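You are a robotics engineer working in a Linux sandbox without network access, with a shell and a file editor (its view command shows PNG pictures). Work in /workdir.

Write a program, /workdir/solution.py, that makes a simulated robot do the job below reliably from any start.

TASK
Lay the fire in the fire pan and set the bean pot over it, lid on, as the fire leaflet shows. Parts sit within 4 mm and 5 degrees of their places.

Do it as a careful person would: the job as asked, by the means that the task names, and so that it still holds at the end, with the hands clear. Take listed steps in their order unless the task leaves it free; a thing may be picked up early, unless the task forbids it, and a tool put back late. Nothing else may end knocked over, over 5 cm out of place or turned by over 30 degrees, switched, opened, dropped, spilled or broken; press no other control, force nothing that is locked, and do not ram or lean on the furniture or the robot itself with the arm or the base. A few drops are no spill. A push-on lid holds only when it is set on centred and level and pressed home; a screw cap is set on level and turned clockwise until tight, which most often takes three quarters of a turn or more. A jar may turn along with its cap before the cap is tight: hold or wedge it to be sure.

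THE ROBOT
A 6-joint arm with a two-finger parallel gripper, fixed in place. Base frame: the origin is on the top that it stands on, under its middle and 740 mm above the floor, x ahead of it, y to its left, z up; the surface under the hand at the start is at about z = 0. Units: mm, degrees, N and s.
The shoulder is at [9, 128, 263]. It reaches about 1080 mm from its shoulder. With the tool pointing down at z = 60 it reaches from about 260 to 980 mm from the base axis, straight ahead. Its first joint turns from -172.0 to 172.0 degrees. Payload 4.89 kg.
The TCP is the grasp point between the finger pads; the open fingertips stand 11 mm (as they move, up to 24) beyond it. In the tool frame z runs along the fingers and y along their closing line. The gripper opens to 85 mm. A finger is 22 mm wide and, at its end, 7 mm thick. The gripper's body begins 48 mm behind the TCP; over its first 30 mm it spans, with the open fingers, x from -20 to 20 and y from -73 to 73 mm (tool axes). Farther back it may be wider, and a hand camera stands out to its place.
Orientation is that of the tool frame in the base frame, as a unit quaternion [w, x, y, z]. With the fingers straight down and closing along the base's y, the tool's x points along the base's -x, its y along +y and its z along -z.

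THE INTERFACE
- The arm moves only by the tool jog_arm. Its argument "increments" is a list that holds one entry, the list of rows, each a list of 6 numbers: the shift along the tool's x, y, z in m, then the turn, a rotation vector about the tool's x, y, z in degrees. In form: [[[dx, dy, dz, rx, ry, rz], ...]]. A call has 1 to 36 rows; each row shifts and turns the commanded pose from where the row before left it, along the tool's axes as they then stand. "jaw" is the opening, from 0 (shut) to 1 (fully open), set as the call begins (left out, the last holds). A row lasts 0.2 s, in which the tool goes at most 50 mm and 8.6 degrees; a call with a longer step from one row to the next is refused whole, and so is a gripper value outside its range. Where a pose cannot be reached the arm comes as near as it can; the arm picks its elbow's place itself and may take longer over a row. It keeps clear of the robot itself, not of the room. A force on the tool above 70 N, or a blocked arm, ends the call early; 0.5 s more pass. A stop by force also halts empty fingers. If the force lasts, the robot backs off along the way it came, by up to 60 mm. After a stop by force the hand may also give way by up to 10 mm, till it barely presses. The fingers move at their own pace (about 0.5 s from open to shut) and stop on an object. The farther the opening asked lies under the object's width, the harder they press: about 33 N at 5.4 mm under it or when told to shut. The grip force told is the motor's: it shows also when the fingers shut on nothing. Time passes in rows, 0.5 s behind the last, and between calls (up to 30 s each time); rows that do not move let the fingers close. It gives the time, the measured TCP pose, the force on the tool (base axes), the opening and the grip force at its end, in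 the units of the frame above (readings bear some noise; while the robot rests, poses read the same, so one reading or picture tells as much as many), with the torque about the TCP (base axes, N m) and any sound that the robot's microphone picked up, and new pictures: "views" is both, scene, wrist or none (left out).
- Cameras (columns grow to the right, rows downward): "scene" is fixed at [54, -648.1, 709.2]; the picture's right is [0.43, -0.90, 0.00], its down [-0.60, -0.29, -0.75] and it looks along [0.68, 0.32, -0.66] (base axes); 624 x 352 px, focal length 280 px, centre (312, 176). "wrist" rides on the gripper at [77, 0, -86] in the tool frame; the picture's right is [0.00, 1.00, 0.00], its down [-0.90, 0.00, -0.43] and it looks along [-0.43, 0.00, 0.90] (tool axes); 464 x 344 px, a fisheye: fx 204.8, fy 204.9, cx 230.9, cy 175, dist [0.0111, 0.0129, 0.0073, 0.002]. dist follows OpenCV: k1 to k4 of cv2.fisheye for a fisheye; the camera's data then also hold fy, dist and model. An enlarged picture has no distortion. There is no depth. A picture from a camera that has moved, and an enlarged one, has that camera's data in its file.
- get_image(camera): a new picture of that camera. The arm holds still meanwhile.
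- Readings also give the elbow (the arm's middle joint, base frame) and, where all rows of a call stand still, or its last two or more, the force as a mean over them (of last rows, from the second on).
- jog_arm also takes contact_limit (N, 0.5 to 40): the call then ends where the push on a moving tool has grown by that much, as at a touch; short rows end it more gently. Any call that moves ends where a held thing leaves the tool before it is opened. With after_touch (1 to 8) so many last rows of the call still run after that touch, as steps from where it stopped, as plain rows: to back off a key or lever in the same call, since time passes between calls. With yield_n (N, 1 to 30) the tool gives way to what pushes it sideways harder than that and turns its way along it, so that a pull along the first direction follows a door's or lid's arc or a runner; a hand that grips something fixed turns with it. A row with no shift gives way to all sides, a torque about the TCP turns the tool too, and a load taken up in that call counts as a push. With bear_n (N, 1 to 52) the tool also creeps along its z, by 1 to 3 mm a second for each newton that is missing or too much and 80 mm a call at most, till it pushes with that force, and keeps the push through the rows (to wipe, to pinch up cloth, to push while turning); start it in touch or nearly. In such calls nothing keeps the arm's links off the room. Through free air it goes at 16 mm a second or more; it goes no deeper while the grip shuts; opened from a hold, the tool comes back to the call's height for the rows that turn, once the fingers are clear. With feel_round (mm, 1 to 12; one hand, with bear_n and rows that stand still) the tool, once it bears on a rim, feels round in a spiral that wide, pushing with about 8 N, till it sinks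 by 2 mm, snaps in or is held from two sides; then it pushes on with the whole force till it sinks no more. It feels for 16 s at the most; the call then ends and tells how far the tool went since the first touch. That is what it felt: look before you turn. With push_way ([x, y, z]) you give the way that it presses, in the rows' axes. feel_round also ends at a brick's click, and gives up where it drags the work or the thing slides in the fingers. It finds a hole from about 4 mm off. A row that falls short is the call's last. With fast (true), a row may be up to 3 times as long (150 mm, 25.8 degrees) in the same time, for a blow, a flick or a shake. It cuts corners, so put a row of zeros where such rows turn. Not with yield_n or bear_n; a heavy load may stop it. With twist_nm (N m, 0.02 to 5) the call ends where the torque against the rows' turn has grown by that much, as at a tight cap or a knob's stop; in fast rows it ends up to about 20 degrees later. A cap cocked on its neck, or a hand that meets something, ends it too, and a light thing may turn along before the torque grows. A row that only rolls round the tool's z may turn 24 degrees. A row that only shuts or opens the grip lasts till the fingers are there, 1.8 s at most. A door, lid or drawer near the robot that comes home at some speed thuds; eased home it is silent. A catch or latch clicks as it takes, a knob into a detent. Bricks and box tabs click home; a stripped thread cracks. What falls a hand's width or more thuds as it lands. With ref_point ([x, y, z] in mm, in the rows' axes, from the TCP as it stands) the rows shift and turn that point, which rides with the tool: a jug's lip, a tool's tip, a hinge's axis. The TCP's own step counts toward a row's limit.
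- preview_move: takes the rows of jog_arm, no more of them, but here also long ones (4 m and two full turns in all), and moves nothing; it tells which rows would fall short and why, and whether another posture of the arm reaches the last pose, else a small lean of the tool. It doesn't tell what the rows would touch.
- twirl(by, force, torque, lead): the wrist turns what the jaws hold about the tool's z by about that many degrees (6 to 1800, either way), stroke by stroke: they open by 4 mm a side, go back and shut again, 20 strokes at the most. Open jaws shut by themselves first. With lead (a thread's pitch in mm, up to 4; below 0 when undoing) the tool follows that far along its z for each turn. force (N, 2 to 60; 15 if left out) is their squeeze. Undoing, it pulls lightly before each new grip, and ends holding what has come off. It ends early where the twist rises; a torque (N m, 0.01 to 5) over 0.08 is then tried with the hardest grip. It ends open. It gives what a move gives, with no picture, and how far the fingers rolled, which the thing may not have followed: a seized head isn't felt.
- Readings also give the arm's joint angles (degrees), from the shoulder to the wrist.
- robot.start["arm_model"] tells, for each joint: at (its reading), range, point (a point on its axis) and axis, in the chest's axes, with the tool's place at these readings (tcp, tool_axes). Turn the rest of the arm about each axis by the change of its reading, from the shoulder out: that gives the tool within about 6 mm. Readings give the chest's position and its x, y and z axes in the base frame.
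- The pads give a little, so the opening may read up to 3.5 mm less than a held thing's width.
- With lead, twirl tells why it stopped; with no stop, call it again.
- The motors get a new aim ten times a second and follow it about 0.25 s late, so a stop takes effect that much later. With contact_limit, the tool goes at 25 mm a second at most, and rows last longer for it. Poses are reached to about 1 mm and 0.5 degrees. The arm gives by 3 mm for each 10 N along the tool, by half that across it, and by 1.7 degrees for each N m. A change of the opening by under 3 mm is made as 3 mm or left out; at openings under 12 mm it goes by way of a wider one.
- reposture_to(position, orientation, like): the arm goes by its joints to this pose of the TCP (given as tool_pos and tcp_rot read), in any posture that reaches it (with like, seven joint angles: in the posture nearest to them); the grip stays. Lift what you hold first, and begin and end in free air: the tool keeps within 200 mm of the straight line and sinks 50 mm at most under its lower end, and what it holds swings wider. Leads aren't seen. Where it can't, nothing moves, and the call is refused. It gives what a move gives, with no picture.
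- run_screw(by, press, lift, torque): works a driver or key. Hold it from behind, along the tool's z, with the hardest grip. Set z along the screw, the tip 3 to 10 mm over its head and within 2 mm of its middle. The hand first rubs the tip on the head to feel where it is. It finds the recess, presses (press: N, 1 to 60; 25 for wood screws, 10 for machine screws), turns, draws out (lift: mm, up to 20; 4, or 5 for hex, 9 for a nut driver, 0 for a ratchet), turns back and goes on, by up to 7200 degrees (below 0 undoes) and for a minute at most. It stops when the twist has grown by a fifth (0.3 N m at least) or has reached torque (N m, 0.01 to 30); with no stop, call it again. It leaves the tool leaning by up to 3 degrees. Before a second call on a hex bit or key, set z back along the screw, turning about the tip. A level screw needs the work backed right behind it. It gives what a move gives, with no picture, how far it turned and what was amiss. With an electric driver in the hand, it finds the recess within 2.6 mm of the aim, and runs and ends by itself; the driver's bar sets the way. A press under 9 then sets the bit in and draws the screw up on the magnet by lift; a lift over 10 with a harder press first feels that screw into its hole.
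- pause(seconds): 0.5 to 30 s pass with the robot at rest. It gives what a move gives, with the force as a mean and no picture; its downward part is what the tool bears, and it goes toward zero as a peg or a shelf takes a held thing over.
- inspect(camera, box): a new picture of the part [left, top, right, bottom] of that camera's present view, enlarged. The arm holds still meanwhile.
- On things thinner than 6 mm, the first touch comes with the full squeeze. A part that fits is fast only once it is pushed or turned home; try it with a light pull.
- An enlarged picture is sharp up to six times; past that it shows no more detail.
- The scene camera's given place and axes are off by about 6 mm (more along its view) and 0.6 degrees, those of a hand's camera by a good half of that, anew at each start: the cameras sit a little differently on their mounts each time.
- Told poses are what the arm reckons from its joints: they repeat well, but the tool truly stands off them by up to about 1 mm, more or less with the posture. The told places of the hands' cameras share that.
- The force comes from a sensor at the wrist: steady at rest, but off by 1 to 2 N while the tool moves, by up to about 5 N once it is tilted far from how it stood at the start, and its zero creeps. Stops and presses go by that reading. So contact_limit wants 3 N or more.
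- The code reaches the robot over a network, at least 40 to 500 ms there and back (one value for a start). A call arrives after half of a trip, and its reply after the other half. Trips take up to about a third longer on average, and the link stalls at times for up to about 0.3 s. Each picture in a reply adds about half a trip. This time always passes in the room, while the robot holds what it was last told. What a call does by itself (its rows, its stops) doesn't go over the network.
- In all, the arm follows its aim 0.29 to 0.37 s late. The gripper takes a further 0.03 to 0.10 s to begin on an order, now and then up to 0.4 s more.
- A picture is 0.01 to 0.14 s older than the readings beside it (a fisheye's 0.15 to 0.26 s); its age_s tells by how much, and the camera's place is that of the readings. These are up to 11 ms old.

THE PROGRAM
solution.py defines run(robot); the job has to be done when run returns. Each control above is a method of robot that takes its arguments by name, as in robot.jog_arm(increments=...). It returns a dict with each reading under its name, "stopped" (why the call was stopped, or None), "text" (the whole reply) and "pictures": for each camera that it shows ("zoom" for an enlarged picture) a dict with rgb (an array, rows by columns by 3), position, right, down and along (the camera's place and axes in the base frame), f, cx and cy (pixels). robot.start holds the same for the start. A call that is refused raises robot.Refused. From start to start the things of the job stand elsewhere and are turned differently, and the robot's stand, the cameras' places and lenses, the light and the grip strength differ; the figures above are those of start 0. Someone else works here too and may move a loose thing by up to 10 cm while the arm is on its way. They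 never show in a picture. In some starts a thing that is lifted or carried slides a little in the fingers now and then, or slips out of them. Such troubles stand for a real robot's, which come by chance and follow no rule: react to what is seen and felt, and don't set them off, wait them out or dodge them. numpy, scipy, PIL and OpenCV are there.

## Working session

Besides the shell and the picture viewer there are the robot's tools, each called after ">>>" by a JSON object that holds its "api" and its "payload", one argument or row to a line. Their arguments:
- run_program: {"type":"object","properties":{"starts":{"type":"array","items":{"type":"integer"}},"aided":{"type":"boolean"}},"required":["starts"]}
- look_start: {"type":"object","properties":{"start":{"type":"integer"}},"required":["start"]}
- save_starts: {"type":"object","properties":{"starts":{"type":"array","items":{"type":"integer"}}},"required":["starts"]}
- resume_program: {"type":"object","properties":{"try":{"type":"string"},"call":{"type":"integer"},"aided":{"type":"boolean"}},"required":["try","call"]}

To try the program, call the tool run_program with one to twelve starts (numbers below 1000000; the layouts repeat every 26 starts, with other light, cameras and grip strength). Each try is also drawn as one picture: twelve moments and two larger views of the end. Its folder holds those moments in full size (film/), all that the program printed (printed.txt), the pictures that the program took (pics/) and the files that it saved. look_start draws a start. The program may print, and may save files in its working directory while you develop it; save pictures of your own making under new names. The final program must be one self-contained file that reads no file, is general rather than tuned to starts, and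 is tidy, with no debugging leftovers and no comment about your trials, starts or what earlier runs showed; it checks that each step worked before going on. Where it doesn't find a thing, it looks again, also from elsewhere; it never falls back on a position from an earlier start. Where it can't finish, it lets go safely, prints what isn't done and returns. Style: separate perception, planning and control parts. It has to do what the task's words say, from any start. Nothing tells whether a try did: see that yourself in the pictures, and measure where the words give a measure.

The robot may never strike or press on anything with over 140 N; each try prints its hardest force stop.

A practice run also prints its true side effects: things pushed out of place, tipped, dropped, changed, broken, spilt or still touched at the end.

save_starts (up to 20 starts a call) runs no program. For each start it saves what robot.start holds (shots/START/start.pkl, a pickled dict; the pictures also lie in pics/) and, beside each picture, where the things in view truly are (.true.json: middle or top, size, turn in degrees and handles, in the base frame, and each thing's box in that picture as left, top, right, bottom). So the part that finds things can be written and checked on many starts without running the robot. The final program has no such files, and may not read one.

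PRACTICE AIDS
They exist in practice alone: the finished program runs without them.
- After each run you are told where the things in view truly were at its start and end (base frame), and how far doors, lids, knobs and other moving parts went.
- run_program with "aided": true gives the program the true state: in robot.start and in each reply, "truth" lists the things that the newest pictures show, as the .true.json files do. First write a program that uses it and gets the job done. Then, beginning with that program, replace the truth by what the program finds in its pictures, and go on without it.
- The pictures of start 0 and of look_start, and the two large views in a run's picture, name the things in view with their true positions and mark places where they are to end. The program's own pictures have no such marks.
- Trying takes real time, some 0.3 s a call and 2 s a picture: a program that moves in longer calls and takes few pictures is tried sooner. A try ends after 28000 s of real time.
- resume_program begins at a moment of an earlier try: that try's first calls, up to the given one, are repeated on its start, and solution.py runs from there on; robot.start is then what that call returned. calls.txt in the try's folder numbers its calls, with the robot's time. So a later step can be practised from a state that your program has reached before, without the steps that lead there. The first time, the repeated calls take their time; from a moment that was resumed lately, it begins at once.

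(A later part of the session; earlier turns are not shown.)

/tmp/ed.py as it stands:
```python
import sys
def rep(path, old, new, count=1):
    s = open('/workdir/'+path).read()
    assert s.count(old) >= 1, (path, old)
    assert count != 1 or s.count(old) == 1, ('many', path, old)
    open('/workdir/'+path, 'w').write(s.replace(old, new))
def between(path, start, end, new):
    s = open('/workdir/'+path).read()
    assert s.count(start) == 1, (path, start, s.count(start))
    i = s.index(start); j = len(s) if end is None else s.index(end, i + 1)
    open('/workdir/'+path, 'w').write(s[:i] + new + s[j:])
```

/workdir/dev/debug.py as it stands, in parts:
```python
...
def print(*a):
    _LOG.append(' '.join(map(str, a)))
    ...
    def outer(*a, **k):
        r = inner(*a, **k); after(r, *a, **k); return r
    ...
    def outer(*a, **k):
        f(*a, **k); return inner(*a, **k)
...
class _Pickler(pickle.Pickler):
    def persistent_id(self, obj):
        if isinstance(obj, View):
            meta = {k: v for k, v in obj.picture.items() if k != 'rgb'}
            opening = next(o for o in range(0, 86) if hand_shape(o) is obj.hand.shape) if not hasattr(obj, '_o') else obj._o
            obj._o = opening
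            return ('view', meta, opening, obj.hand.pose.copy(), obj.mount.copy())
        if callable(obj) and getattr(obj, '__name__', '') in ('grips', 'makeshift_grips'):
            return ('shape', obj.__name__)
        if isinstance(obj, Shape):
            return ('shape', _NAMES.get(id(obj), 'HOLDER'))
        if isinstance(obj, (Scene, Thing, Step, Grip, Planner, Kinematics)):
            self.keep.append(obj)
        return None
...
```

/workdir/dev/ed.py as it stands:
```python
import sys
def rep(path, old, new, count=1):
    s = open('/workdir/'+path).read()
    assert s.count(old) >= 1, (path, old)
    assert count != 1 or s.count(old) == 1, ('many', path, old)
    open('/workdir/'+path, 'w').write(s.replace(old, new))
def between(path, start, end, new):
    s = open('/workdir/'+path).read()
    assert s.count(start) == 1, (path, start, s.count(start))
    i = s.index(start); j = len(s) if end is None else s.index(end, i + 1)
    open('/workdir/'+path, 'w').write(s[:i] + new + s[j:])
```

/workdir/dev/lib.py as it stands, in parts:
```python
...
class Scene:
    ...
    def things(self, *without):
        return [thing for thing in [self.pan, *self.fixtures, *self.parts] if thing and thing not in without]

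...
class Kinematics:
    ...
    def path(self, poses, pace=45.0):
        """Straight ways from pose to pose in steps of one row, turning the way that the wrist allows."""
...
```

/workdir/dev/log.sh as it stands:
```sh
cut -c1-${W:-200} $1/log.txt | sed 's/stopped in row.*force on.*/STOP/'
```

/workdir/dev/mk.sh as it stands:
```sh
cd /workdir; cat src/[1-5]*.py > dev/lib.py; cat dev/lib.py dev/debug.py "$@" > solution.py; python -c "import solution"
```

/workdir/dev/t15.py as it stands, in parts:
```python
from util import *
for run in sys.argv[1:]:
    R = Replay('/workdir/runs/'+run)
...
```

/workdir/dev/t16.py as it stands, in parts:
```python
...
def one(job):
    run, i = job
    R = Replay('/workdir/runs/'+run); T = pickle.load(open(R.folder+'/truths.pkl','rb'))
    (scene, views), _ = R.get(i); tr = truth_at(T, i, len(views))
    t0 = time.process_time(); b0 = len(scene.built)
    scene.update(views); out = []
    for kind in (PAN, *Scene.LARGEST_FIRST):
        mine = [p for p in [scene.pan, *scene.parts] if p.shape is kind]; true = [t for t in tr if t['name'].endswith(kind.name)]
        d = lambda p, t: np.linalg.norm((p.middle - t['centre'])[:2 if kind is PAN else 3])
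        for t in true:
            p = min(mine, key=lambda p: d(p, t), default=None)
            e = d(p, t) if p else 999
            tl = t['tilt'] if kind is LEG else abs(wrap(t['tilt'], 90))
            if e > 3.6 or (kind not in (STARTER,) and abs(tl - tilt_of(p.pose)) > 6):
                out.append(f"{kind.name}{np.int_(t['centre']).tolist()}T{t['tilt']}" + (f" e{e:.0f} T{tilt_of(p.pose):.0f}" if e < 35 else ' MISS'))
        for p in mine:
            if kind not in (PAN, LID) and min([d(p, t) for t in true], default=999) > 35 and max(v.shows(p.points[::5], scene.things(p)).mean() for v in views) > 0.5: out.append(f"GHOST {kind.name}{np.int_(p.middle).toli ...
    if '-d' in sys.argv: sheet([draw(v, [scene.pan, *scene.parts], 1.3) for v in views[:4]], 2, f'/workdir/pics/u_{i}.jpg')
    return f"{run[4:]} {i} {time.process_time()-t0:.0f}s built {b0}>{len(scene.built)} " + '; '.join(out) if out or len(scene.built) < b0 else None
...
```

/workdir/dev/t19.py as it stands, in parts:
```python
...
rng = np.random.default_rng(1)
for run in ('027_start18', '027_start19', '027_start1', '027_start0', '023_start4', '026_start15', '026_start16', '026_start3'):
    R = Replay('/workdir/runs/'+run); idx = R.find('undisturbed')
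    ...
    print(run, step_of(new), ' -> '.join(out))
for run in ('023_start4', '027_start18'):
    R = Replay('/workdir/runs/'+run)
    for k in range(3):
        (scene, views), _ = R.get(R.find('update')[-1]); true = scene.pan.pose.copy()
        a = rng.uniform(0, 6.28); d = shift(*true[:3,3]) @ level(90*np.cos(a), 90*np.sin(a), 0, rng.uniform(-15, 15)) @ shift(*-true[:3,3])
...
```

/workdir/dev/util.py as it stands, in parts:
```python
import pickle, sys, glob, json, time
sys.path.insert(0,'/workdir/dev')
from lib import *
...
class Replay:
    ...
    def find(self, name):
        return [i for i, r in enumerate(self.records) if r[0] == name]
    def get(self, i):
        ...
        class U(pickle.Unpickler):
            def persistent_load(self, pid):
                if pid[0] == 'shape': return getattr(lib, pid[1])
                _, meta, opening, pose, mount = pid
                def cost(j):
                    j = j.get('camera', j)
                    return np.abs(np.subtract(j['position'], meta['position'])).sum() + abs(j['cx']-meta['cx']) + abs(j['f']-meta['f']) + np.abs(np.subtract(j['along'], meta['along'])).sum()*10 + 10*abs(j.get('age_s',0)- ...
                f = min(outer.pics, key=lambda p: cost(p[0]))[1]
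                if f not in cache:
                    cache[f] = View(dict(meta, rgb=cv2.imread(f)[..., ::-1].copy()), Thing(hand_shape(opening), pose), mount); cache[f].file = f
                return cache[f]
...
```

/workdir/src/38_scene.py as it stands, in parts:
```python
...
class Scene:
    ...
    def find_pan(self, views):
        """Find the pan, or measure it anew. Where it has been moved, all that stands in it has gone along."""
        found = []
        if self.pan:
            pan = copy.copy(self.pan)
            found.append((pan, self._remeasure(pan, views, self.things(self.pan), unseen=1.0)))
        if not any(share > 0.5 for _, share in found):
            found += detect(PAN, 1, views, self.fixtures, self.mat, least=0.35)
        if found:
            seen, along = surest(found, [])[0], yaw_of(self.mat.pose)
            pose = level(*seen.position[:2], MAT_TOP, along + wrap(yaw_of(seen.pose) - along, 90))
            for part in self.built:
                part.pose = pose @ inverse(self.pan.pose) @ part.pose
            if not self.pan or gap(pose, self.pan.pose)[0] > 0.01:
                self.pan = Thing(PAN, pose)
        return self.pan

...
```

```bash
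cd /workdir && cat > /tmp/e12.py <<'E'
import sys; sys.path.insert(0,'/workdir/dev')
from ed import *
rep('dev/debug.py', "            meta = {k: v for k, v in obj.picture.items() if k != 'rgb'}\n", "            meta = {k: v for k, v in obj.picture.items() if k != 'rgb'}; meta['sum'] = int(obj.picture['rgb'].sum())\n")
rep('dev/util.py', "                f = min(outer.pics, key=lambda p: cost(p[0]))[1]\n", """                near = sorted(outer.pics, key=lambda p: cost(p[0]))
                f = near[0][1]
                if 'sum' in meta: f = next((p[1] for p in near[:60] if int(cv2.imread(p[1]).sum()) == meta['sum']), f)
""")
rep('dev/t16.py', "mine = [p for p in [scene.pan, *scene.parts] if p.shape is kind]", "mine = [p for p in scene.things() if p.shape is kind]")
rep('dev/t19.py', "for run in ('027_start18', '027_start19', '027_start1', '027_start0', '023_start4', '026_start15', '026_start16', '026_start3'):", "for run in sys.argv[1:]:")
E
python /tmp/e12.py; sh dev/mk.sh dev/inject.py; cd dev; export OMP_NUM_THREADS=1 OPENBLAS_NUM_THREADS=1; (timeout 550 python t16.py 027_start0:48:81:91 027_start1:$(python -c "
from util import *
print(':'.join(map(str,Replay('/workdir/runs/027_start1').find('update')[3:7])))") 2>&1); timeout 300 python t19.py
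```

```text
start0 81 31s built 0>0 leg[693, 197, 104]T15 MISS
7 updates, 2 with remarksTraceback (most recent call last):
  File "/workdir/dev/t19.py", line 20, in <module>
    n = len(scene.built); found = detect(PAN, 1, views, scene.fixtures, scene.mat, least=0.2); scene.update(views)
                                                                                               ~~~~~~~~~~~~^^^^^^^
  File "/workdir/dev/lib.py", line 1094, in update
    guesses = [guess for guess in self.traces + goals if guess.shape is kind and guess not in self.parts]
                                  ^^^^^^^^^^^
AttributeError: 'Scene' object has no attribute 'traces'
```

```bash
cd /workdir/dev; export OMP_NUM_THREADS=1 OPENBLAS_NUM_THREADS=1; sed -i "s/for run in ('023_start4', '027_start18'):/for run in ('027_start19', '027_start18', '026_start0'):/; s/R.get(R.find('update')\[-1\])/R.get(R.find('update')[-1 if run[2] == '7' else 6])/" t19.py; timeout 550 python t19.py
```

```text
027_start19 [0.44 0.05] 7 7 [0.4]
027_start19 [0.44 0.05] 7 7 [0.4]
027_start19 [0.44 0.05] 7 7 [0.4]
027_start18 [0.74 0.12] 7 7 [0.39]
027_start18 [0.74 0.12] 7 7 [0.39]
027_start18 [0.74 0.12] 7 7 [0.39]
026_start0 [0.62 0.04] 11 12 [0.53, 0.52, 0.2, 0.26, 0.22, 0.29, 0.26, 0.23, 0.24]
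026_start0 [0.62 0.04] 11 12 [0.53, 0.52, 0.2, 0.26, 0.22, 0.29, 0.26, 0.23, 0.24]
026_start0 [0.62 0.04] 11 12 [0.53, 0.52, 0.2, 0.26, 0.22, 0.29, 0.26, 0.23, 0.24]
```

```bash
cd /workdir && python - <<'E'
import sys; sys.path.insert(0,'/workdir/dev')
from ed import *
rep('src/38_scene.py', "self.mat, least=0.35)", "self.mat, least=0.3 if self.pan else 0.45)")
E
sh dev/mk.sh
```

```text
(no output)
```

>>> {"api": "run_program", "payload": {
  "starts": [17,18,19,20,22,24,25,15],
  "aided": true
}}

```text
start 17: the program ran to its end; ended at 386 s after 305 calls; force stops 0; side effects: none; picture: runs/028_start17/film.png
truly, at the start (base frame, mm): fire grate middle [800.0, 143.0, 18.0], turned 0.0 degrees; fire starter middle [433.0, -17.0, 27.0], turned 28.0 degrees; kindling stick middle [595.0, -39.0, 21.0], turned 0.0 degrees; kindling stick middle [595.0, -88.0, 21.0], turned 0.0 degrees; kindling stick middle [804.0, 25.0, 21.0], turned -148.0 degrees; kindling stick middle [745.0, -56.0, 21.0], turned 6.0 degrees; kindling stick middle [775.0, -107.0, 21.0], turned 7.0 degrees; kindling stick middle [1027.0, 59.0, 9.0], turned 90.0 degrees; kindling stick middle [947.0, -39.0, 21.0], turned 0.0 degrees; kindling stick middle [1006.0, -103.0, 21.0], turned -12.0 degrees; steel leg middle [430.0, 33.0, 76.0], turned 0.0 degrees; steel leg middle [430.0, 88.0, 76.0], turned 0.0 degrees; steel leg middle [430.0, 143.0, 76.0], turned 0.0 degrees; steel leg middle [430.0, 198.0, 76.0], turned 0.0 degrees; pot ring middle [280.0, 123.0, 25.0], turned 0.0 degrees; blue bean pot middle [950.0, 133.0, 40.0], turned 0.0 degrees
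truly, at the end (base frame, mm): fire grate middle [596.0, 113.0, 22.0], turned 0.0 degrees; fire starter middle [595.0, 114.0, 42.0], turned 90.0 degrees; kindling stick middle [595.0, 154.0, 36.0], turned 0.0 degrees; kindling stick middle [597.0, 72.0, 36.0], turned 0.0 degrees; kindling stick middle [635.0, 114.0, 54.0], turned 90.0 degrees; kindling stick middle [556.0, 114.0, 54.0], turned -90.0 degrees; kindling stick middle [596.0, 73.0, 72.0], turned 0.0 degrees; kindling stick middle [1027.0, 59.0, 9.0], turned 90.0 degrees; kindling stick middle [597.0, 153.0, 72.0], turned 0.0 degrees; kindling stick middle [635.0, 113.0, 90.0], turned -90.0 degrees; steel leg middle [430.0, 33.0, 76.0], turned 0.0 degrees; steel leg middle [430.0, 88.0, 76.0], turned 0.0 degrees; steel leg middle [430.0, 143.0, 76.0], turned 0.0 degrees; steel leg middle [430.0, 198.0, 76.0], turned 0.0 degrees; pot ring middle [280.0, 123.0, 25.0], turned 0.0 degrees; blue bean pot middle [950.0, 133.0, 40.0], turned 0.0 degrees

start 18: the program ran to its end; ended at 3169 s after 1602 calls; force stops 0; side effects: none; picture: runs/028_start18/film.png
truly, at the start (base frame, mm): fire grate middle [750.0, 143.0, 18.0], turned 0.0 degrees; fire starter middle [372.0, -89.0, 27.0], turned -79.0 degrees; kindling stick middle [432.0, -34.0, 21.0], turned -1.0 degrees; kindling stick middle [583.0, -137.0, 9.0], turned -6.0 degrees; kindling stick middle [740.0, 10.0, 21.0], turned 0.0 degrees; kindling stick middle [740.0, -39.0, 21.0], turned 0.0 degrees; kindling stick middle [740.0, -88.0, 21.0], turned 0.0 degrees; kindling stick middle [897.0, 10.0, 21.0], turned 0.0 degrees; kindling stick middle [928.0, -39.0, 21.0], turned 163.0 degrees; kindling stick middle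 [897.0, -88.0, 21.0], turned 0.0 degrees; steel leg middle [380.0, 33.0, 76.0], turned 0.0 degrees; steel leg middle [380.0, 88.0, 76.0], turned 0.0 degrees; steel leg middle [380.0, 143.0, 76.0], turned 0.0 degrees; steel leg middle [380.0, 198.0, 76.0], turned 0.0 degrees; pot ring middle [230.0, 123.0, 25.0], turned 0.0 degrees; blue bean pot middle [907.0, 178.0, 40.0], turned -142.0 degrees
truly, at the end (base frame, mm): fire grate middle [545.0, 114.0, 22.0], turned 0.0 degrees; fire starter middle [888.0, -64.0, 27.0], turned -90.0 degrees; kindling stick middle [546.0, 153.0, 36.0], turned 0.0 degrees; kindling stick middle [748.0, 196.0, 21.0], turned -180.0 degrees; kindling stick middle [546.0, 74.0, 36.0], turned 0.0 degrees; kindling stick middle [509.0, -84.0, 21.0], turned 0.0 degrees; kindling stick middle [828.0, -23.0, 21.0], turned -90.0 degrees; kindling stick middle [908.0, 56.0, 21.0], turned -90.0 degrees; kindling stick middle [408.0, -43.0, 21.0], turned -180.0 degrees; kindling stick middle [567.0, -44.0, 21.0], turned 180.0 degrees; steel leg middle [628.0, 30.0, 80.0], turned 16.0 degrees; steel leg middle [628.0, 195.0, 80.0], turned 14.0 degrees; steel leg middle [843.0, 137.0, 20.0], turned 175.0 degrees; steel leg middle [462.0, 30.0, 80.0], turned -15.0 degrees; pot ring middle [231.0, 124.0, 25.0], turned 90.0 degrees; blue bean pot middle [728.0, -28.0, 40.0], turned -92.0 degrees

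start 19: the program ran to its end; ended at 1568 s after 838 calls; force stops 0; side effects: none; picture: runs/028_start19/film.png
truly, at the start (base frame, mm): fire grate middle [800.0, 193.0, 18.0], turned 0.0 degrees; fire starter middle [352.0, -43.0, 27.0], turned 129.0 degrees; kindling stick middle [595.0, 11.0, 21.0], turned 0.0 degrees; kindling stick middle [554.0, -74.0, 17.0], turned 166.0 degrees; kindling stick middle [790.0, 60.0, 21.0], turned 0.0 degrees; kindling stick middle [733.0, 6.0, 21.0], turned 0.0 degrees; kindling stick middle [804.0, -52.0, 21.0], turned -13.0 degrees; kindling stick middle [1008.0, 58.0, 21.0], turned -165.0 degrees; kindling stick middle [947.0, 11.0, 21.0], turned 0.0 degrees; kindling stick middle [947.0, -38.0, 21.0], turned 0.0 degrees; steel leg middle [430.0, 83.0, 76.0], turned 0.0 degrees; steel leg middle [430.0, 138.0, 76.0], turned 0.0 degrees; steel leg middle [430.0, 193.0, 76.0], turned 0.0 degrees; steel leg middle [430.0, 248.0, 76.0], turned 0.0 degrees; pot ring middle [280.0, 173.0, 25.0], turned 0.0 degrees; blue bean pot middle [951.0, 245.0, 40.0], turned 168.0 degrees
truly, at the end (base frame, mm): fire grate middle [595.0, 163.0, 22.0], turned 0.0 degrees; fire starter middle [594.0, 163.0, 42.0], turned 180.0 degrees; kindling stick middle [596.0, 203.0, 36.0], turned 0.0 degrees; kindling stick middle [636.0, 163.0, 54.0], turned -90.0 degrees; kindling stick middle [555.0, 163.0, 54.0], turned 90.0 degrees; kindling stick middle [595.0, 123.0, 36.0], turned 0.0 degrees; kindling stick middle [596.0, 123.0, 72.0], turned 0.0 degrees; kindling stick middle [555.0, 163.0, 90.0], turned -90.0 degrees; kindling stick middle [595.0, 203.0, 72.0], turned 0.0 degrees; kindling stick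 middle [635.0, 165.0, 90.0], turned 90.0 degrees; steel leg middle [679.0, 80.0, 80.0], turned -13.0 degrees; steel leg middle [678.0, 246.0, 80.0], turned 15.0 degrees; steel leg middle [512.0, 246.0, 80.0], turned 15.0 degrees; steel leg middle [512.0, 81.0, 80.0], turned -30.0 degrees; pot ring middle [595.0, 163.0, 130.0], turned 0.0 degrees; blue bean pot middle [596.0, 165.0, 162.0], turned 87.0 degrees

start 20: the program ran to its end; ended at 1213 s after 796 calls; force stops 0; side effects: none; picture: runs/028_start20/film.png
truly, at the start (base frame, mm): fire grate middle [750.0, 193.0, 18.0], turned 0.0 degrees; fire starter middle [342.0, -47.0, 27.0], turned -28.0 degrees; kindling stick middle [572.0, -39.0, 21.0], turned 45.0 degrees; kindling stick middle [448.0, -19.0, 21.0], turned -84.0 degrees; kindling stick middle [740.0, 60.0, 21.0], turned 0.0 degrees; kindling stick middle [740.0, 11.0, 21.0], turned 0.0 degrees; kindling stick middle [777.0, -51.0, 21.0], turned 16.0 degrees; kindling stick middle [897.0, 60.0, 21.0], turned 0.0 degrees; kindling stick middle [897.0, 11.0, 21.0], turned 0.0 degrees; kindling stick middle [955.0, -61.0, 21.0], turned -149.0 degrees; steel leg middle [380.0, 83.0, 76.0], turned 0.0 degrees; steel leg middle [380.0, 138.0, 76.0], turned 0.0 degrees; steel leg middle [380.0, 193.0, 76.0], turned 0.0 degrees; steel leg middle [380.0, 248.0, 76.0], turned 0.0 degrees; pot ring middle [230.0, 173.0, 25.0], turned 0.0 degrees; blue bean pot middle [924.0, 260.0, 40.0], turned -1.0 degrees
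truly, at the end (base frame, mm): fire grate middle [545.0, 163.0, 22.0], turned 0.0 degrees; fire starter middle [545.0, 162.0, 42.0], turned 0.0 degrees; kindling stick middle [545.0, 203.0, 36.0], turned 0.0 degrees; kindling stick middle [546.0, 121.0, 36.0], turned 0.0 degrees; kindling stick middle [506.0, 162.0, 54.0], turned 90.0 degrees; kindling stick middle [586.0, 163.0, 54.0], turned 90.0 degrees; kindling stick middle [546.0, 122.0, 72.0], turned 0.0 degrees; kindling stick middle [545.0, 202.0, 72.0], turned 0.0 degrees; kindling stick middle [585.0, 163.0, 90.0], turned 90.0 degrees; kindling stick middle [505.0, 163.0, 90.0], turned -90.0 degrees; steel leg middle [628.0, 80.0, 80.0], turned 2.0 degrees; steel leg middle [628.0, 246.0, 80.0], turned 15.0 degrees; steel leg middle [462.0, 245.0, 80.0], turned 16.0 degrees; steel leg middle [462.0, 79.0, 80.0], turned -20.0 degrees; pot ring middle [545.0, 162.0, 130.0], turned 0.0 degrees; blue bean pot middle [544.0, 162.0, 162.0], turned -91.0 degrees

start 22: the program ran to its end; ended at 640 s after 486 calls; force stops 0; side effects: none; picture: runs/028_start22/film.png
truly, at the start (base frame, mm): fire grate middle [750.0, 143.0, 18.0], turned 0.0 degrees; fire starter middle [374.0, -92.0, 27.0], turned -83.0 degrees; kindling stick middle [502.0, -50.0, 21.0], turned 160.0 degrees; kindling stick middle [601.0, -105.0, 21.0], turned -4.0 degrees; kindling stick middle [740.0, 10.0, 21.0], turned 0.0 degrees; kindling stick middle [740.0, -39.0, 21.0], turned 0.0 degrees; kindling stick middle [740.0, -88.0, 21.0], turned 0.0 degrees; kindling stick middle [976.0, -125.0, 9.0], turned 5.0 degrees; kindling stick middle [897.0, -39.0, 21.0], turned 0.0 degrees; kindling stick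 middle [897.0, -88.0, 21.0], turned 0.0 degrees; steel leg middle [380.0, 33.0, 76.0], turned 0.0 degrees; steel leg middle [380.0, 88.0, 76.0], turned 0.0 degrees; steel leg middle [380.0, 143.0, 76.0], turned 0.0 degrees; steel leg middle [380.0, 198.0, 76.0], turned 0.0 degrees; pot ring middle [230.0, 123.0, 25.0], turned 0.0 degrees; blue bean pot middle [900.0, 133.0, 40.0], turned 0.0 degrees
truly, at the end (base frame, mm): fire grate middle [545.0, 113.0, 22.0], turned 0.0 degrees; fire starter middle [544.0, 113.0, 42.0], turned -90.0 degrees; kindling stick middle [545.0, 153.0, 36.0], turned -180.0 degrees; kindling stick middle [505.0, 113.0, 54.0], turned 90.0 degrees; kindling stick middle [545.0, 73.0, 36.0], turned 0.0 degrees; kindling stick middle [585.0, 113.0, 54.0], turned 90.0 degrees; kindling stick middle [546.0, 73.0, 72.0], turned 0.0 degrees; kindling stick middle [505.0, 114.0, 90.0], turned 90.0 degrees; kindling stick middle [545.0, 153.0, 72.0], turned 0.0 degrees; kindling stick middle [585.0, 113.0, 90.0], turned 90.0 degrees; steel leg middle [628.0, 30.0, 80.0], turned 6.0 degrees; steel leg middle [628.0, 195.0, 80.0], turned 14.0 degrees; steel leg middle [462.0, 196.0, 80.0], turned 0.0 degrees; steel leg middle [462.0, 30.0, 80.0], turned -15.0 degrees; pot ring middle [544.0, 113.0, 130.0], turned 0.0 degrees; blue bean pot middle [545.0, 114.0, 162.0], turned -89.0 degrees

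start 24: the program ran to its end; ended at 2536 s after 1453 calls; force stops 0; side effects: none; picture: runs/028_start24/film.png
truly, at the start (base frame, mm): fire grate middle [750.0, 193.0, 18.0], turned 0.0 degrees; fire starter middle [395.0, 14.0, 27.0], turned 73.0 degrees; kindling stick middle [545.0, 11.0, 21.0], turned 0.0 degrees; kindling stick middle [545.0, -38.0, 21.0], turned 0.0 degrees; kindling stick middle [740.0, 60.0, 21.0], turned 0.0 degrees; kindling stick middle [740.0, 11.0, 21.0], turned 0.0 degrees; kindling stick middle [740.0, -38.0, 21.0], turned 0.0 degrees; kindling stick middle [934.0, 96.0, 21.0], turned -7.0 degrees; kindling stick middle [959.0, 21.0, 21.0], turned -179.0 degrees; kindling stick middle [915.0, -83.0, 9.0], turned -11.0 degrees; steel leg middle [380.0, 83.0, 76.0], turned 0.0 degrees; steel leg middle [380.0, 138.0, 76.0], turned 0.0 degrees; steel leg middle [380.0, 193.0, 76.0], turned 0.0 degrees; steel leg middle [380.0, 248.0, 76.0], turned 0.0 degrees; pot ring middle [230.0, 173.0, 25.0], turned 0.0 degrees; blue bean pot middle [921.0, 185.0, 40.0], turned 79.0 degrees
truly, at the end (base frame, mm): fire grate middle [545.0, 163.0, 22.0], turned 0.0 degrees; fire starter middle [545.0, 163.0, 42.0], turned 90.0 degrees; kindling stick middle [546.0, 202.0, 36.0], turned 0.0 degrees; kindling stick middle [545.0, 122.0, 36.0], turned 0.0 degrees; kindling stick middle [505.0, 162.0, 54.0], turned 90.0 degrees; kindling stick middle [586.0, 162.0, 54.0], turned 90.0 degrees; kindling stick middle [547.0, 122.0, 72.0], turned 0.0 degrees; kindling stick middle [547.0, 203.0, 72.0], turned 0.0 degrees; kindling stick middle [586.0, 162.0, 90.0], turned -90.0 degrees; kindling stick middle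 [506.0, 163.0, 90.0], turned 89.0 degrees; steel leg middle [628.0, 79.0, 80.0], turned 8.0 degrees; steel leg middle [628.0, 245.0, 80.0], turned 14.0 degrees; steel leg middle [462.0, 246.0, 80.0], turned 32.0 degrees; steel leg middle [462.0, 80.0, 80.0], turned -18.0 degrees; pot ring middle [547.0, 163.0, 130.0], turned -90.0 degrees; blue bean pot middle [544.0, 165.0, 162.0], turned 91.0 degrees

start 25: the program ran to its end; ended at 1811 s after 1181 calls; force stops 0; side effects: none; picture: runs/028_start25/film.png
truly, at the start (base frame, mm): fire grate middle [800.0, 143.0, 18.0], turned 0.0 degrees; fire starter middle [376.0, -67.0, 27.0], turned 50.0 degrees; kindling stick middle [595.0, -39.0, 21.0], turned 0.0 degrees; kindling stick middle [466.0, -71.0, 21.0], turned -74.0 degrees; kindling stick middle [790.0, 10.0, 21.0], turned 0.0 degrees; kindling stick middle [790.0, -39.0, 21.0], turned 0.0 degrees; kindling stick middle [707.0, -111.0, 21.0], turned 153.0 degrees; kindling stick middle [947.0, 10.0, 21.0], turned 0.0 degrees; kindling stick middle [947.0, -39.0, 21.0], turned 0.0 degrees; kindling stick middle [947.0, -88.0, 21.0], turned 0.0 degrees; steel leg middle [430.0, 33.0, 76.0], turned 0.0 degrees; steel leg middle [430.0, 88.0, 76.0], turned 0.0 degrees; steel leg middle [430.0, 143.0, 76.0], turned 0.0 degrees; steel leg middle [430.0, 198.0, 76.0], turned 0.0 degrees; pot ring middle [280.0, 123.0, 25.0], turned 0.0 degrees; blue bean pot middle [957.0, 185.0, 40.0], turned 146.0 degrees
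truly, at the end (base frame, mm): fire grate middle [596.0, 113.0, 22.0], turned 0.0 degrees; fire starter middle [594.0, 113.0, 42.0], turned 90.0 degrees; kindling stick middle [597.0, 153.0, 36.0], turned 0.0 degrees; kindling stick middle [555.0, 113.0, 54.0], turned -90.0 degrees; kindling stick middle [596.0, 73.0, 36.0], turned 0.0 degrees; kindling stick middle [636.0, 115.0, 54.0], turned 90.0 degrees; kindling stick middle [596.0, 73.0, 72.0], turned -180.0 degrees; kindling stick middle [595.0, 154.0, 72.0], turned 0.0 degrees; kindling stick middle [635.0, 115.0, 90.0], turned 90.0 degrees; kindling stick middle [555.0, 114.0, 90.0], turned -90.0 degrees; steel leg middle [678.0, 30.0, 80.0], turned 3.0 degrees; steel leg middle [512.0, 196.0, 80.0], turned -179.0 degrees; steel leg middle [678.0, 196.0, 80.0], turned -21.0 degrees; steel leg middle [512.0, 29.0, 80.0], turned -15.0 degrees; pot ring middle [595.0, 112.0, 130.0], turned 0.0 degrees; blue bean pot middle [595.0, 113.0, 162.0], turned 90.0 degrees

start 15: the program ran to its end; ended at 929 s after 677 calls; force stops 0; side effects: none; picture: runs/028_start15/film.png
truly, at the start (base frame, mm): fire grate middle [750.0, 193.0, 18.0], turned 0.0 degrees; fire starter middle [422.0, 9.0, 27.0], turned -35.0 degrees; kindling stick middle [545.0, 11.0, 21.0], turned 0.0 degrees; kindling stick middle [545.0, -38.0, 21.0], turned 0.0 degrees; kindling stick middle [740.0, 60.0, 21.0], turned 0.0 degrees; kindling stick middle [740.0, 11.0, 21.0], turned 0.0 degrees; kindling stick middle [712.0, -52.0, 21.0], turned 32.0 degrees; kindling stick middle [897.0, 60.0, 21.0], turned 0.0 degrees; kindling stick middle [897.0, 11.0, 21.0], turned 0.0 degrees; kindling stick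 middle [894.0, -69.0, 19.0], turned -161.0 degrees; steel leg middle [380.0, 83.0, 76.0], turned 0.0 degrees; steel leg middle [380.0, 138.0, 76.0], turned 0.0 degrees; steel leg middle [380.0, 193.0, 76.0], turned 0.0 degrees; steel leg middle [380.0, 248.0, 76.0], turned 0.0 degrees; pot ring middle [230.0, 173.0, 25.0], turned 0.0 degrees; blue bean pot middle [900.0, 183.0, 40.0], turned 0.0 degrees
truly, at the end (base frame, mm): fire grate middle [545.0, 163.0, 22.0], turned 0.0 degrees; fire starter middle [546.0, 162.0, 42.0], turned 0.0 degrees; kindling stick middle [545.0, 203.0, 36.0], turned 0.0 degrees; kindling stick middle [546.0, 123.0, 36.0], turned 0.0 degrees; kindling stick middle [506.0, 163.0, 54.0], turned 90.0 degrees; kindling stick middle [586.0, 163.0, 54.0], turned -90.0 degrees; kindling stick middle [546.0, 123.0, 72.0], turned 0.0 degrees; kindling stick middle [546.0, 203.0, 72.0], turned 0.0 degrees; kindling stick middle [586.0, 163.0, 90.0], turned 90.0 degrees; kindling stick middle [505.0, 163.0, 90.0], turned -90.0 degrees; steel leg middle [628.0, 79.0, 80.0], turned 0.0 degrees; steel leg middle [628.0, 245.0, 80.0], turned 15.0 degrees; steel leg middle [462.0, 246.0, 80.0], turned 13.0 degrees; steel leg middle [462.0, 79.0, 80.0], turned -30.0 degrees; pot ring middle [545.0, 162.0, 130.0], turned 180.0 degrees; blue bean pot middle [543.0, 162.0, 162.0], turned -91.0 degrees
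```

```bash
cd /workdir; for s in 17 18 19 20 22 24 25 15; do echo "# $s"; grep "TROUBLE\|SCORE\|Stopped\|CRASH" runs/028_start$s/log.txt | sed 's/TROUBLE //; s/ t=/ @/' | cut -c1-95 | awk '{k=$0; sub(/ @.*/,"",k); if (k==p) n++; else {if (n) print "   (x" n+1 ")"; n=0; print}; p=k}' | head -14; done
```

```text
# 17
a stick of layer 4 - there is no clear way for the hand @355.1
a stick of layer 4 - the arm stopped on its way @360.6
   (x8)
Stopped: the arm stopped on its way. Not done: a stick of layer 4, a leg, a leg, a leg, a leg, 
SCORE gra 1.1/0 sta 1.0/0 sti 1.0/0 sti 2.2/0 sti 1.4/0 sti 1.0/0 sti 1.0/0 sti 2.0/0 sti 0.0/0
# 18
the grate - the pan or a part in it has been moved @77.4
the fire starter - it slipped out of the fingers @155.1
the fire starter - the pan or a part in it has been moved @201.6
a stick of layer 1 - the pan or a part in it has been moved @291.8
   (x3)
a stick of layer 2 - the pan or a part in it has been moved @522.3
   (x2)
a stick of layer 3 - the pan or a part in it has been moved @689.8
   (x2)
a stick of layer 4 - the pan or a part in it has been moved @864.1
   (x2)
a stick of layer 4 - it slipped out of the fingers @1015.1
a leg - the pan or a part in it has been moved @1103.8
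   (x4)
# 19
a stick of layer 1 - the pan or a part in it has been moved @152.9
   (x2)
a stick of layer 2 - the pan or a part in it has been moved @356.7
   (x2)
a stick of layer 3 - the pan or a part in it has been moved @533.1
   (x2)
a stick of layer 4 - the pan or a part in it has been moved @728.1
   (x2)
a leg - the pan or a part in it has been moved @943.0
a leg - it slipped out of the fingers @1080.3
   (x2)
a leg - the pan or a part in it has been moved @1208.5
the bean pot - the pan or a part in it has been moved @1396.7
SCORE gra 0.5/0 sta 1.0/0 sti 1.0/0 sti 0.0/0 sti 0.0/0 sti 1.0/0 sti 1.0/0 sti 0.0/0 sti 2.0/0
# 20
a stick of layer 1 - it slipped out of the fingers @129.9
a stick of layer 3 - there is no clear way for the hand @766.2
a stick of layer 2 - there is no clear way for the hand @983.7
a stick of layer 1 - there is no clear way for the hand @1054.3
SCORE gra 0.5/0 sta 1.0/0 sti 0.0/0 sti 2.2/0 sti 1.4/0 sti 1.0/0 sti 1.4/0 sti 1.0/0 sti 0.0/0
# 22
SCORE gra 0.5/0 sta 1.0/0 sti 0.0/0 sti 0.0/0 sti 0.0/0 sti 0.0/0 sti 1.0/0 sti 0.0/0 sti 0.0/0
# 24
the fire starter - the pan or a part in it has been moved @107.3
a stick of layer 1 - the pan or a part in it has been moved @180.5
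   (x2)
a stick of layer 3 - the pan or a part in it has been moved @393.4
   (x2)
a stick of layer 4 - the pan or a part in it has been moved @549.9
   (x2)
a leg - the pan or a part in it has been moved @723.7
   (x3)
the bean pot - the pan or a part in it has been moved @1088.2
the bean pot - it is no longer where it was @1141.2
the lid - the pan or a part in it has been moved @1208.7
the pot ring - the pan or a part in it has been moved @1508.0
the bean pot - the pan or a part in it has been moved @1605.2
# 25
the fire starter - it is no longer where it was @99.4
a stick of layer 1 - it slipped out of the fingers @174.3
a stick of layer 2 - it slipped out of the fingers @284.0
a stick of layer 2 - the pan or a part in it has been moved @335.9
a stick of layer 4 - it slipped out of the fingers @554.0
a leg - the pan or a part in it has been moved @1476.1
SCORE gra 1.1/0 sta 1.0/0 sti 2.0/0 sti 1.0/0 sti 0.0/0 sti 2.2/0 sti 1.0/0 sti 1.0/0 sti 2.0/0
# 15
a leg - there is no clear way for the hand @681.1
SCORE gra 0.5/0 sta 1.4/0 sti 0.0/0 sti 1.0/0 sti 1.0/0 sti 1.0/0 sti 1.0/0 sti 1.0/0 sti 1.0/0
```

```bash
cd /workdir; wc -l src/*.py; cat src/38_scene.py
```

```text
   287 src/10_geometry.py
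   131 src/20_models.py
   308 src/30_view.py
   237 src/35_find.py
   235 src/38_scene.py
   327 src/40_kin.py
   124 src/50_arm.py
   363 src/55_job.py
  2012 total


def find_in_hand(held, view, others):
    """Where a held part sits in the fingers, in the tool frame, and how well the picture bears that out.

    Most often it sits as it did; else it has slid or turned between the pads.
    """
    hand = view.hand.pose
    frame, guess = hand @ shift(z=PINCH_DEPTH), held.moved(hand)
    sag = np.array([1.0, 1.5, 1.5, 7.0, 2.0, 2.0]) * (held.shape in (RING, POT))
    tries = []
    for along, down, pitch in ((1, 0.7, 0.4), (4, 4, 7), (4, 3, 30), (14, 12, 24), (60, 1, 1)):
        spread = np.hypot(sag, (along, 0.9, down, 0.5, pitch, 0.4))
        start = search(guess, [view], others, spread, frame)
        thing = fit(start, [view], others, np.minimum(spread, 2), frame=frame)
        tries.append((thing, merit(thing, [view], others) - 0.05 * min(len(tries), 2)))
        if max(share for _, share in tries) > 0.82:
            break
    thing, share = best_of(tries)
    return thing.moved(inverse(hand)), share


class Scene:
    """What is known of the things on the table."""

    # In mm and degrees; the rest of the task's tolerance is left for errors of sight.
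    WELL_LAID, STILL_IN_PLACE = (2.3, 2.5), (3.3, 4.0)
    LARGEST_FIRST = (GRATE, RING, POT, LID, STICK, STARTER, LEG)

    def __init__(self, mat, steps):
        self.mat, self.steps, self.pan = mat, steps, None
        self.fixtures, self.loose = [Thing(PEDESTAL, np.eye(4))], []
        self.shunned = []       # spaces that the hand keeps out of
        self.traces = []        # parts as they lay before they were taken or lost from sight
        self.suspects = []      # things that the fixed camera has once failed to show

    @property
    def built(self):
        return [step.part for step in self.steps if step.part]

    @property
    def parts(self):
        return self.loose + self.built

    @property
    def open_steps(self):
        """The steps that may be done next."""
        undone = [step for step in self.steps if not step.part]
        return [step for step in undone if step.tier == undone[0].tier]

    def things(self, *without):
        return [thing for thing in [self.pan, *self.fixtures, *self.parts] if thing and thing not in without]

    def lacking(self, kind):
        """How many parts of a kind are neither laid nor known to lie about."""
        return sum(step.kind is kind for step in self.steps) - sum(part.shape is kind for part in self.parts)

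    @property
    def any_lacking(self):
        return len(self.parts) < len(self.steps)

    def forget(self, part):
        self.traces = [part, *(other for other in self.traces if other is not part)]
        self.loose = [other for other in self.loose if other is not part]
        for step in self.steps:
            step.part = None if step.part is part else step.part

    def over_pan(self, points, margin=0.0):
        return abs(apply(inverse(self.pan.pose), points)[:, :2]).max(axis=1) < PAN.high[0] + margin

    def hindrances(self, step):
        """The parts that have to go before a step: those astray in the pan and those laid out of turn."""
        strays = [part for part in self.loose if self.over_pan(part.points, -2).any()]
        return strays + [later.part for later in self.steps
                         if later.part and later.tier > step.tier and later.kind is not LEG]

    def burdens(self, part):
        """The parts that lie on or over a part."""
        swept = np.vstack([part.points + Z * rise for rise in range(5, 40, 8)])
        return [other for other in self.parts
                if other is not part and other.middle[2] > part.middle[2] and other.nearest(swept, 1.0) < -1.5]

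    def find_pan(self, views):
        """Find the pan, or measure it anew. Where it has been moved, all that stands in it has gone along."""
        found = []
        if self.pan:
            pan = copy.copy(self.pan)
            found.append((pan, self._remeasure(pan, views, self.things(self.pan), unseen=1.0)))
        if not any(share > 0.5 for _, share in found):
            found += detect(PAN, 1, views, self.fixtures, self.mat, least=0.3 if self.pan else 0.45)
        if found:
            seen, along = surest(found, [])[0], yaw_of(self.mat.pose)
            pose = level(*seen.position[:2], MAT_TOP, along + wrap(yaw_of(seen.pose) - along, 90))
            for part in self.built:
                part.pose = pose @ inverse(self.pan.pose) @ part.pose
            if not self.pan or gap(pose, self.pan.pose)[0] > 0.01:
                self.pan = Thing(PAN, pose)
        return self.pan

    def trace_mat(self, views):
        """Find the mat's edges closely, and keep clear of the leaflet that stands behind the pan."""
        for spread in ((70, 25, 0.1, 0.01, 0.01, 3), (10, 5, 0.1, 0.01, 0.01, 0.6)):
            self.mat = search(self.mat, views, self.things(), spread, self.mat.pose)
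        self.mat = fit(self.mat, views, self.things(), (5, 5, 0.1, 0.01, 0.01, 1))
        x, y, _ = apply(inverse(self.mat.pose), self.pan.position)
        behind = shift(x) @ turn(Z * 180 * (y < 0)) @ shift(y=MAT_SIZE[1] / 2 + 35)
        self.shunned = [Thing(LEAFLET_SPACE, self.mat.pose @ behind)]

    def confirm(self, part, views):
        """Measure a loose part anew. Tells whether the last of the pictures still shows it there."""
        others = self.things(part)
        thing, share = resettle(part, views, others, 5.0)
        if share < 0.85 and part.shape is not LEG:
            thing, share = best_of([(thing, share), locate(part.shape, part.pose, views, others, self.mat)])
        if len(views) > 1:
            thing, share = settle(part.shape, thing.pose, views[-1:], others, 3.0, known=True)
        if share < 0.5 or part.shape is STICK and support(thing, views[-1:], others, ends=True)[0] < 0.25:
            return False
        part.pose = thing.pose
        return True

    def update(self, views):
        """Measure anew the parts that the pictures show, and look in them for all that lack or are in doubt."""
        self.find_pan(views)
        laid, present = [step for step in self.steps if step.part], self.parts
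        goals = [Thing(step.kind, self.goal(step)) for step in self.open_steps]
        for (finder, sure), kind in itertools.product(((detect, 0.75), (rummage, 0.45)), self.LARGEST_FIRST):
            doubted = [part for part in self.parts
                       if part.shape is kind and self._remeasure(part, views, self.things(part), unseen=1.0) < sure]
            if doubted or self.lacking(kind):
                guesses = [guess for guess in self.traces + goals if guess.shape is kind and guess not in self.parts]
                found = self._borne_out(doubted + guesses, views, present)
                for part in doubted:
                    self.forget(part)
                holders = sum(thing.shape is HOLDER for thing in self.fixtures)
                sought = LEG_IN_HOLDER if kind is LEG and finder is detect and holders < len(CORNERS) else kind
                found += [(part, share)
                          for part, share in finder(sought, self.lacking(kind), views, self.things(), self.mat)
                          if all(space.distance(part.middle[None]) > 25 for space in self.shunned)]
                for part in surest(found, self.parts)[:self.lacking(kind)]:
                    self._add(part, views)
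        for step in self.steps:
            self._sort_out(step, self.STILL_IN_PLACE if step in laid else self.WELL_LAID)

    def _remeasure(self, thing, views, others, unseen):
        """Move a thing to where it shows clearly better, if anywhere; gives its merit, or `unseen` if it hardly shows."""
        views = [view for view in views if view.shows(thing.points[::5], others).mean() > 0.15]
        if support(thing, views, others)[1] < 60:
            return unseen
        before = merit(thing, views, others)
        seen, share = resettle(thing, views, others, 6.0)
        if share > max(0.45, before + 0.1):
            thing.pose, before = seen.pose, share
        return before

    def _borne_out(self, guesses, views, present):
        """Those guesses that the pictures bear out, as (thing, merit); less will do for what was `present`."""
        found = []
        for part in guesses:
            share = self._remeasure(part, views, self.things(part), unseen=0.6 * (part in present))
            if share > (0.3 if part in present else 0.5):
                found.append((part, share + 0.06 * (part in present)))
        return found

    def _add(self, part, views):
        if part.shape is LEG_IN_HOLDER:
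            self.fixtures.append(Thing(HOLDER, part.pose))
            part = Thing(LEG, part.pose)
        elif part.shape is LEG:
            part.pose = part.pose @ turn(Z * np.degrees(np.arctan2(part.pose[2, 1], part.pose[2, 0])))     # x upward
        self.loose.append(part)
        if part.shape is RING and tilt_of(part.pose) < 1 and abs(part.position[2] - MAT_TOP - REST_HEIGHT) < 1:
            rests = [Thing(RING_RESTS, part.pose @ quarter @ shift(z=-REST_HEIGHT)) for quarter in QUARTERS[:2]]
            self.fixtures.append(max(rests, key=lambda thing: support(thing, views, self.things())[0]))

    def _sort_out(self, step, limits):
        """Count a step as done if one of the parts is in its place, and else as open."""
        if step.part:
            self.loose.append(step.part)
        step.part = next((part for part in self.loose
                          if part.shape is step.kind and self.in_place(step, part, limits)), None)
        self.loose = [part for part in self.loose if part is not step.part]

    def undisturbed(self, view, others):
        """Whether the fixed camera shows the pan and the laid parts still there, as far as it shows them."""
        def missing(thing):
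            around, least = [*others, *self.things(thing)], 0.2 if thing.shape is LEG else 0.4
            return support(thing, [view], around)[1] >= 60 and merit(thing, [view], around) < least

        suspects = [thing for thing in [self.pan, *self.built] if thing not in self.suspects and missing(thing)]
        self.suspects += suspects
        return not suspects

    def goal(self, step):
        """Where a step's part belongs; the ring and the lid go by the parts that bear them."""
        goal, bearers = self.pan.pose @ step.place, self.bearers(step)
        if bearers and step.kind in (RING, LID):
            goal[:2, 3] = np.mean([apply(bearer.pose, Z * bearer.shape.high[2]) for bearer in bearers], axis=0)[:2]
        return goal

    def bearers(self, step):
        """The things that a step's part has to fit into or over."""
        if step.kind is GRATE:
            return [self.pan]
        if step.kind is LEG:
            return [Thing(SOCKET, self.pan.pose @ step.place)]
        return [part for part in self.built if part.shape is {RING: LEG, LID: POT}.get(step.kind)]

    def check(self, step, part, view):
        """Measure a part that has just been set down; if it lies true, it counts as laid."""
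        guess = level(*part.position[:2], self.goal(step)[2, 3], yaw_of(part.pose))
        seen, share = settle(step.kind, guess, [view], self.things(part), 4.0, known=True)
        if share < 0.75:
            seen, share = best_of([(seen, share), settle(step.kind, guess, [view], self.things(part), 12.0)])
        part.pose = seen.pose
        if share > 0.6:
            self._sort_out(step, self.WELL_LAID)
        return step.part is part

    def in_place(self, step, part, limits):
        error = inverse(self.goal(step)) @ part.pose
        spin = abs(wrap(yaw_of(error), step.kind.period)) if step.kind.period else 0.0
        return np.linalg.norm(error[:3, 3]) < limits[0] and max(spin, tilt_of(error)) < limits[1]

    def drift(self, step, view, held):
        """How far beside their known places a step's bearers show in a picture."""
        total, weight = np.zeros(3), 8.0
        for bearer in self.bearers(step):
            others = [held, *self.things(bearer, self.pan)]
            seen = search(bearer, [view], others, (2.5, 2.5, 0.1, 0.01, 0.01, 0.01))
            seen = fit(seen, [view], others, (1.5, 1.5, 0.1, 0.01, 0.01, 0.01))
            share, count = support(seen, [view], others)
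            if share > 0.5:
                total, weight = total + (seen.position - bearer.position) * share * count, weight + share * count
        return shift(*(total / max(weight - 8, 8))[:2])
```

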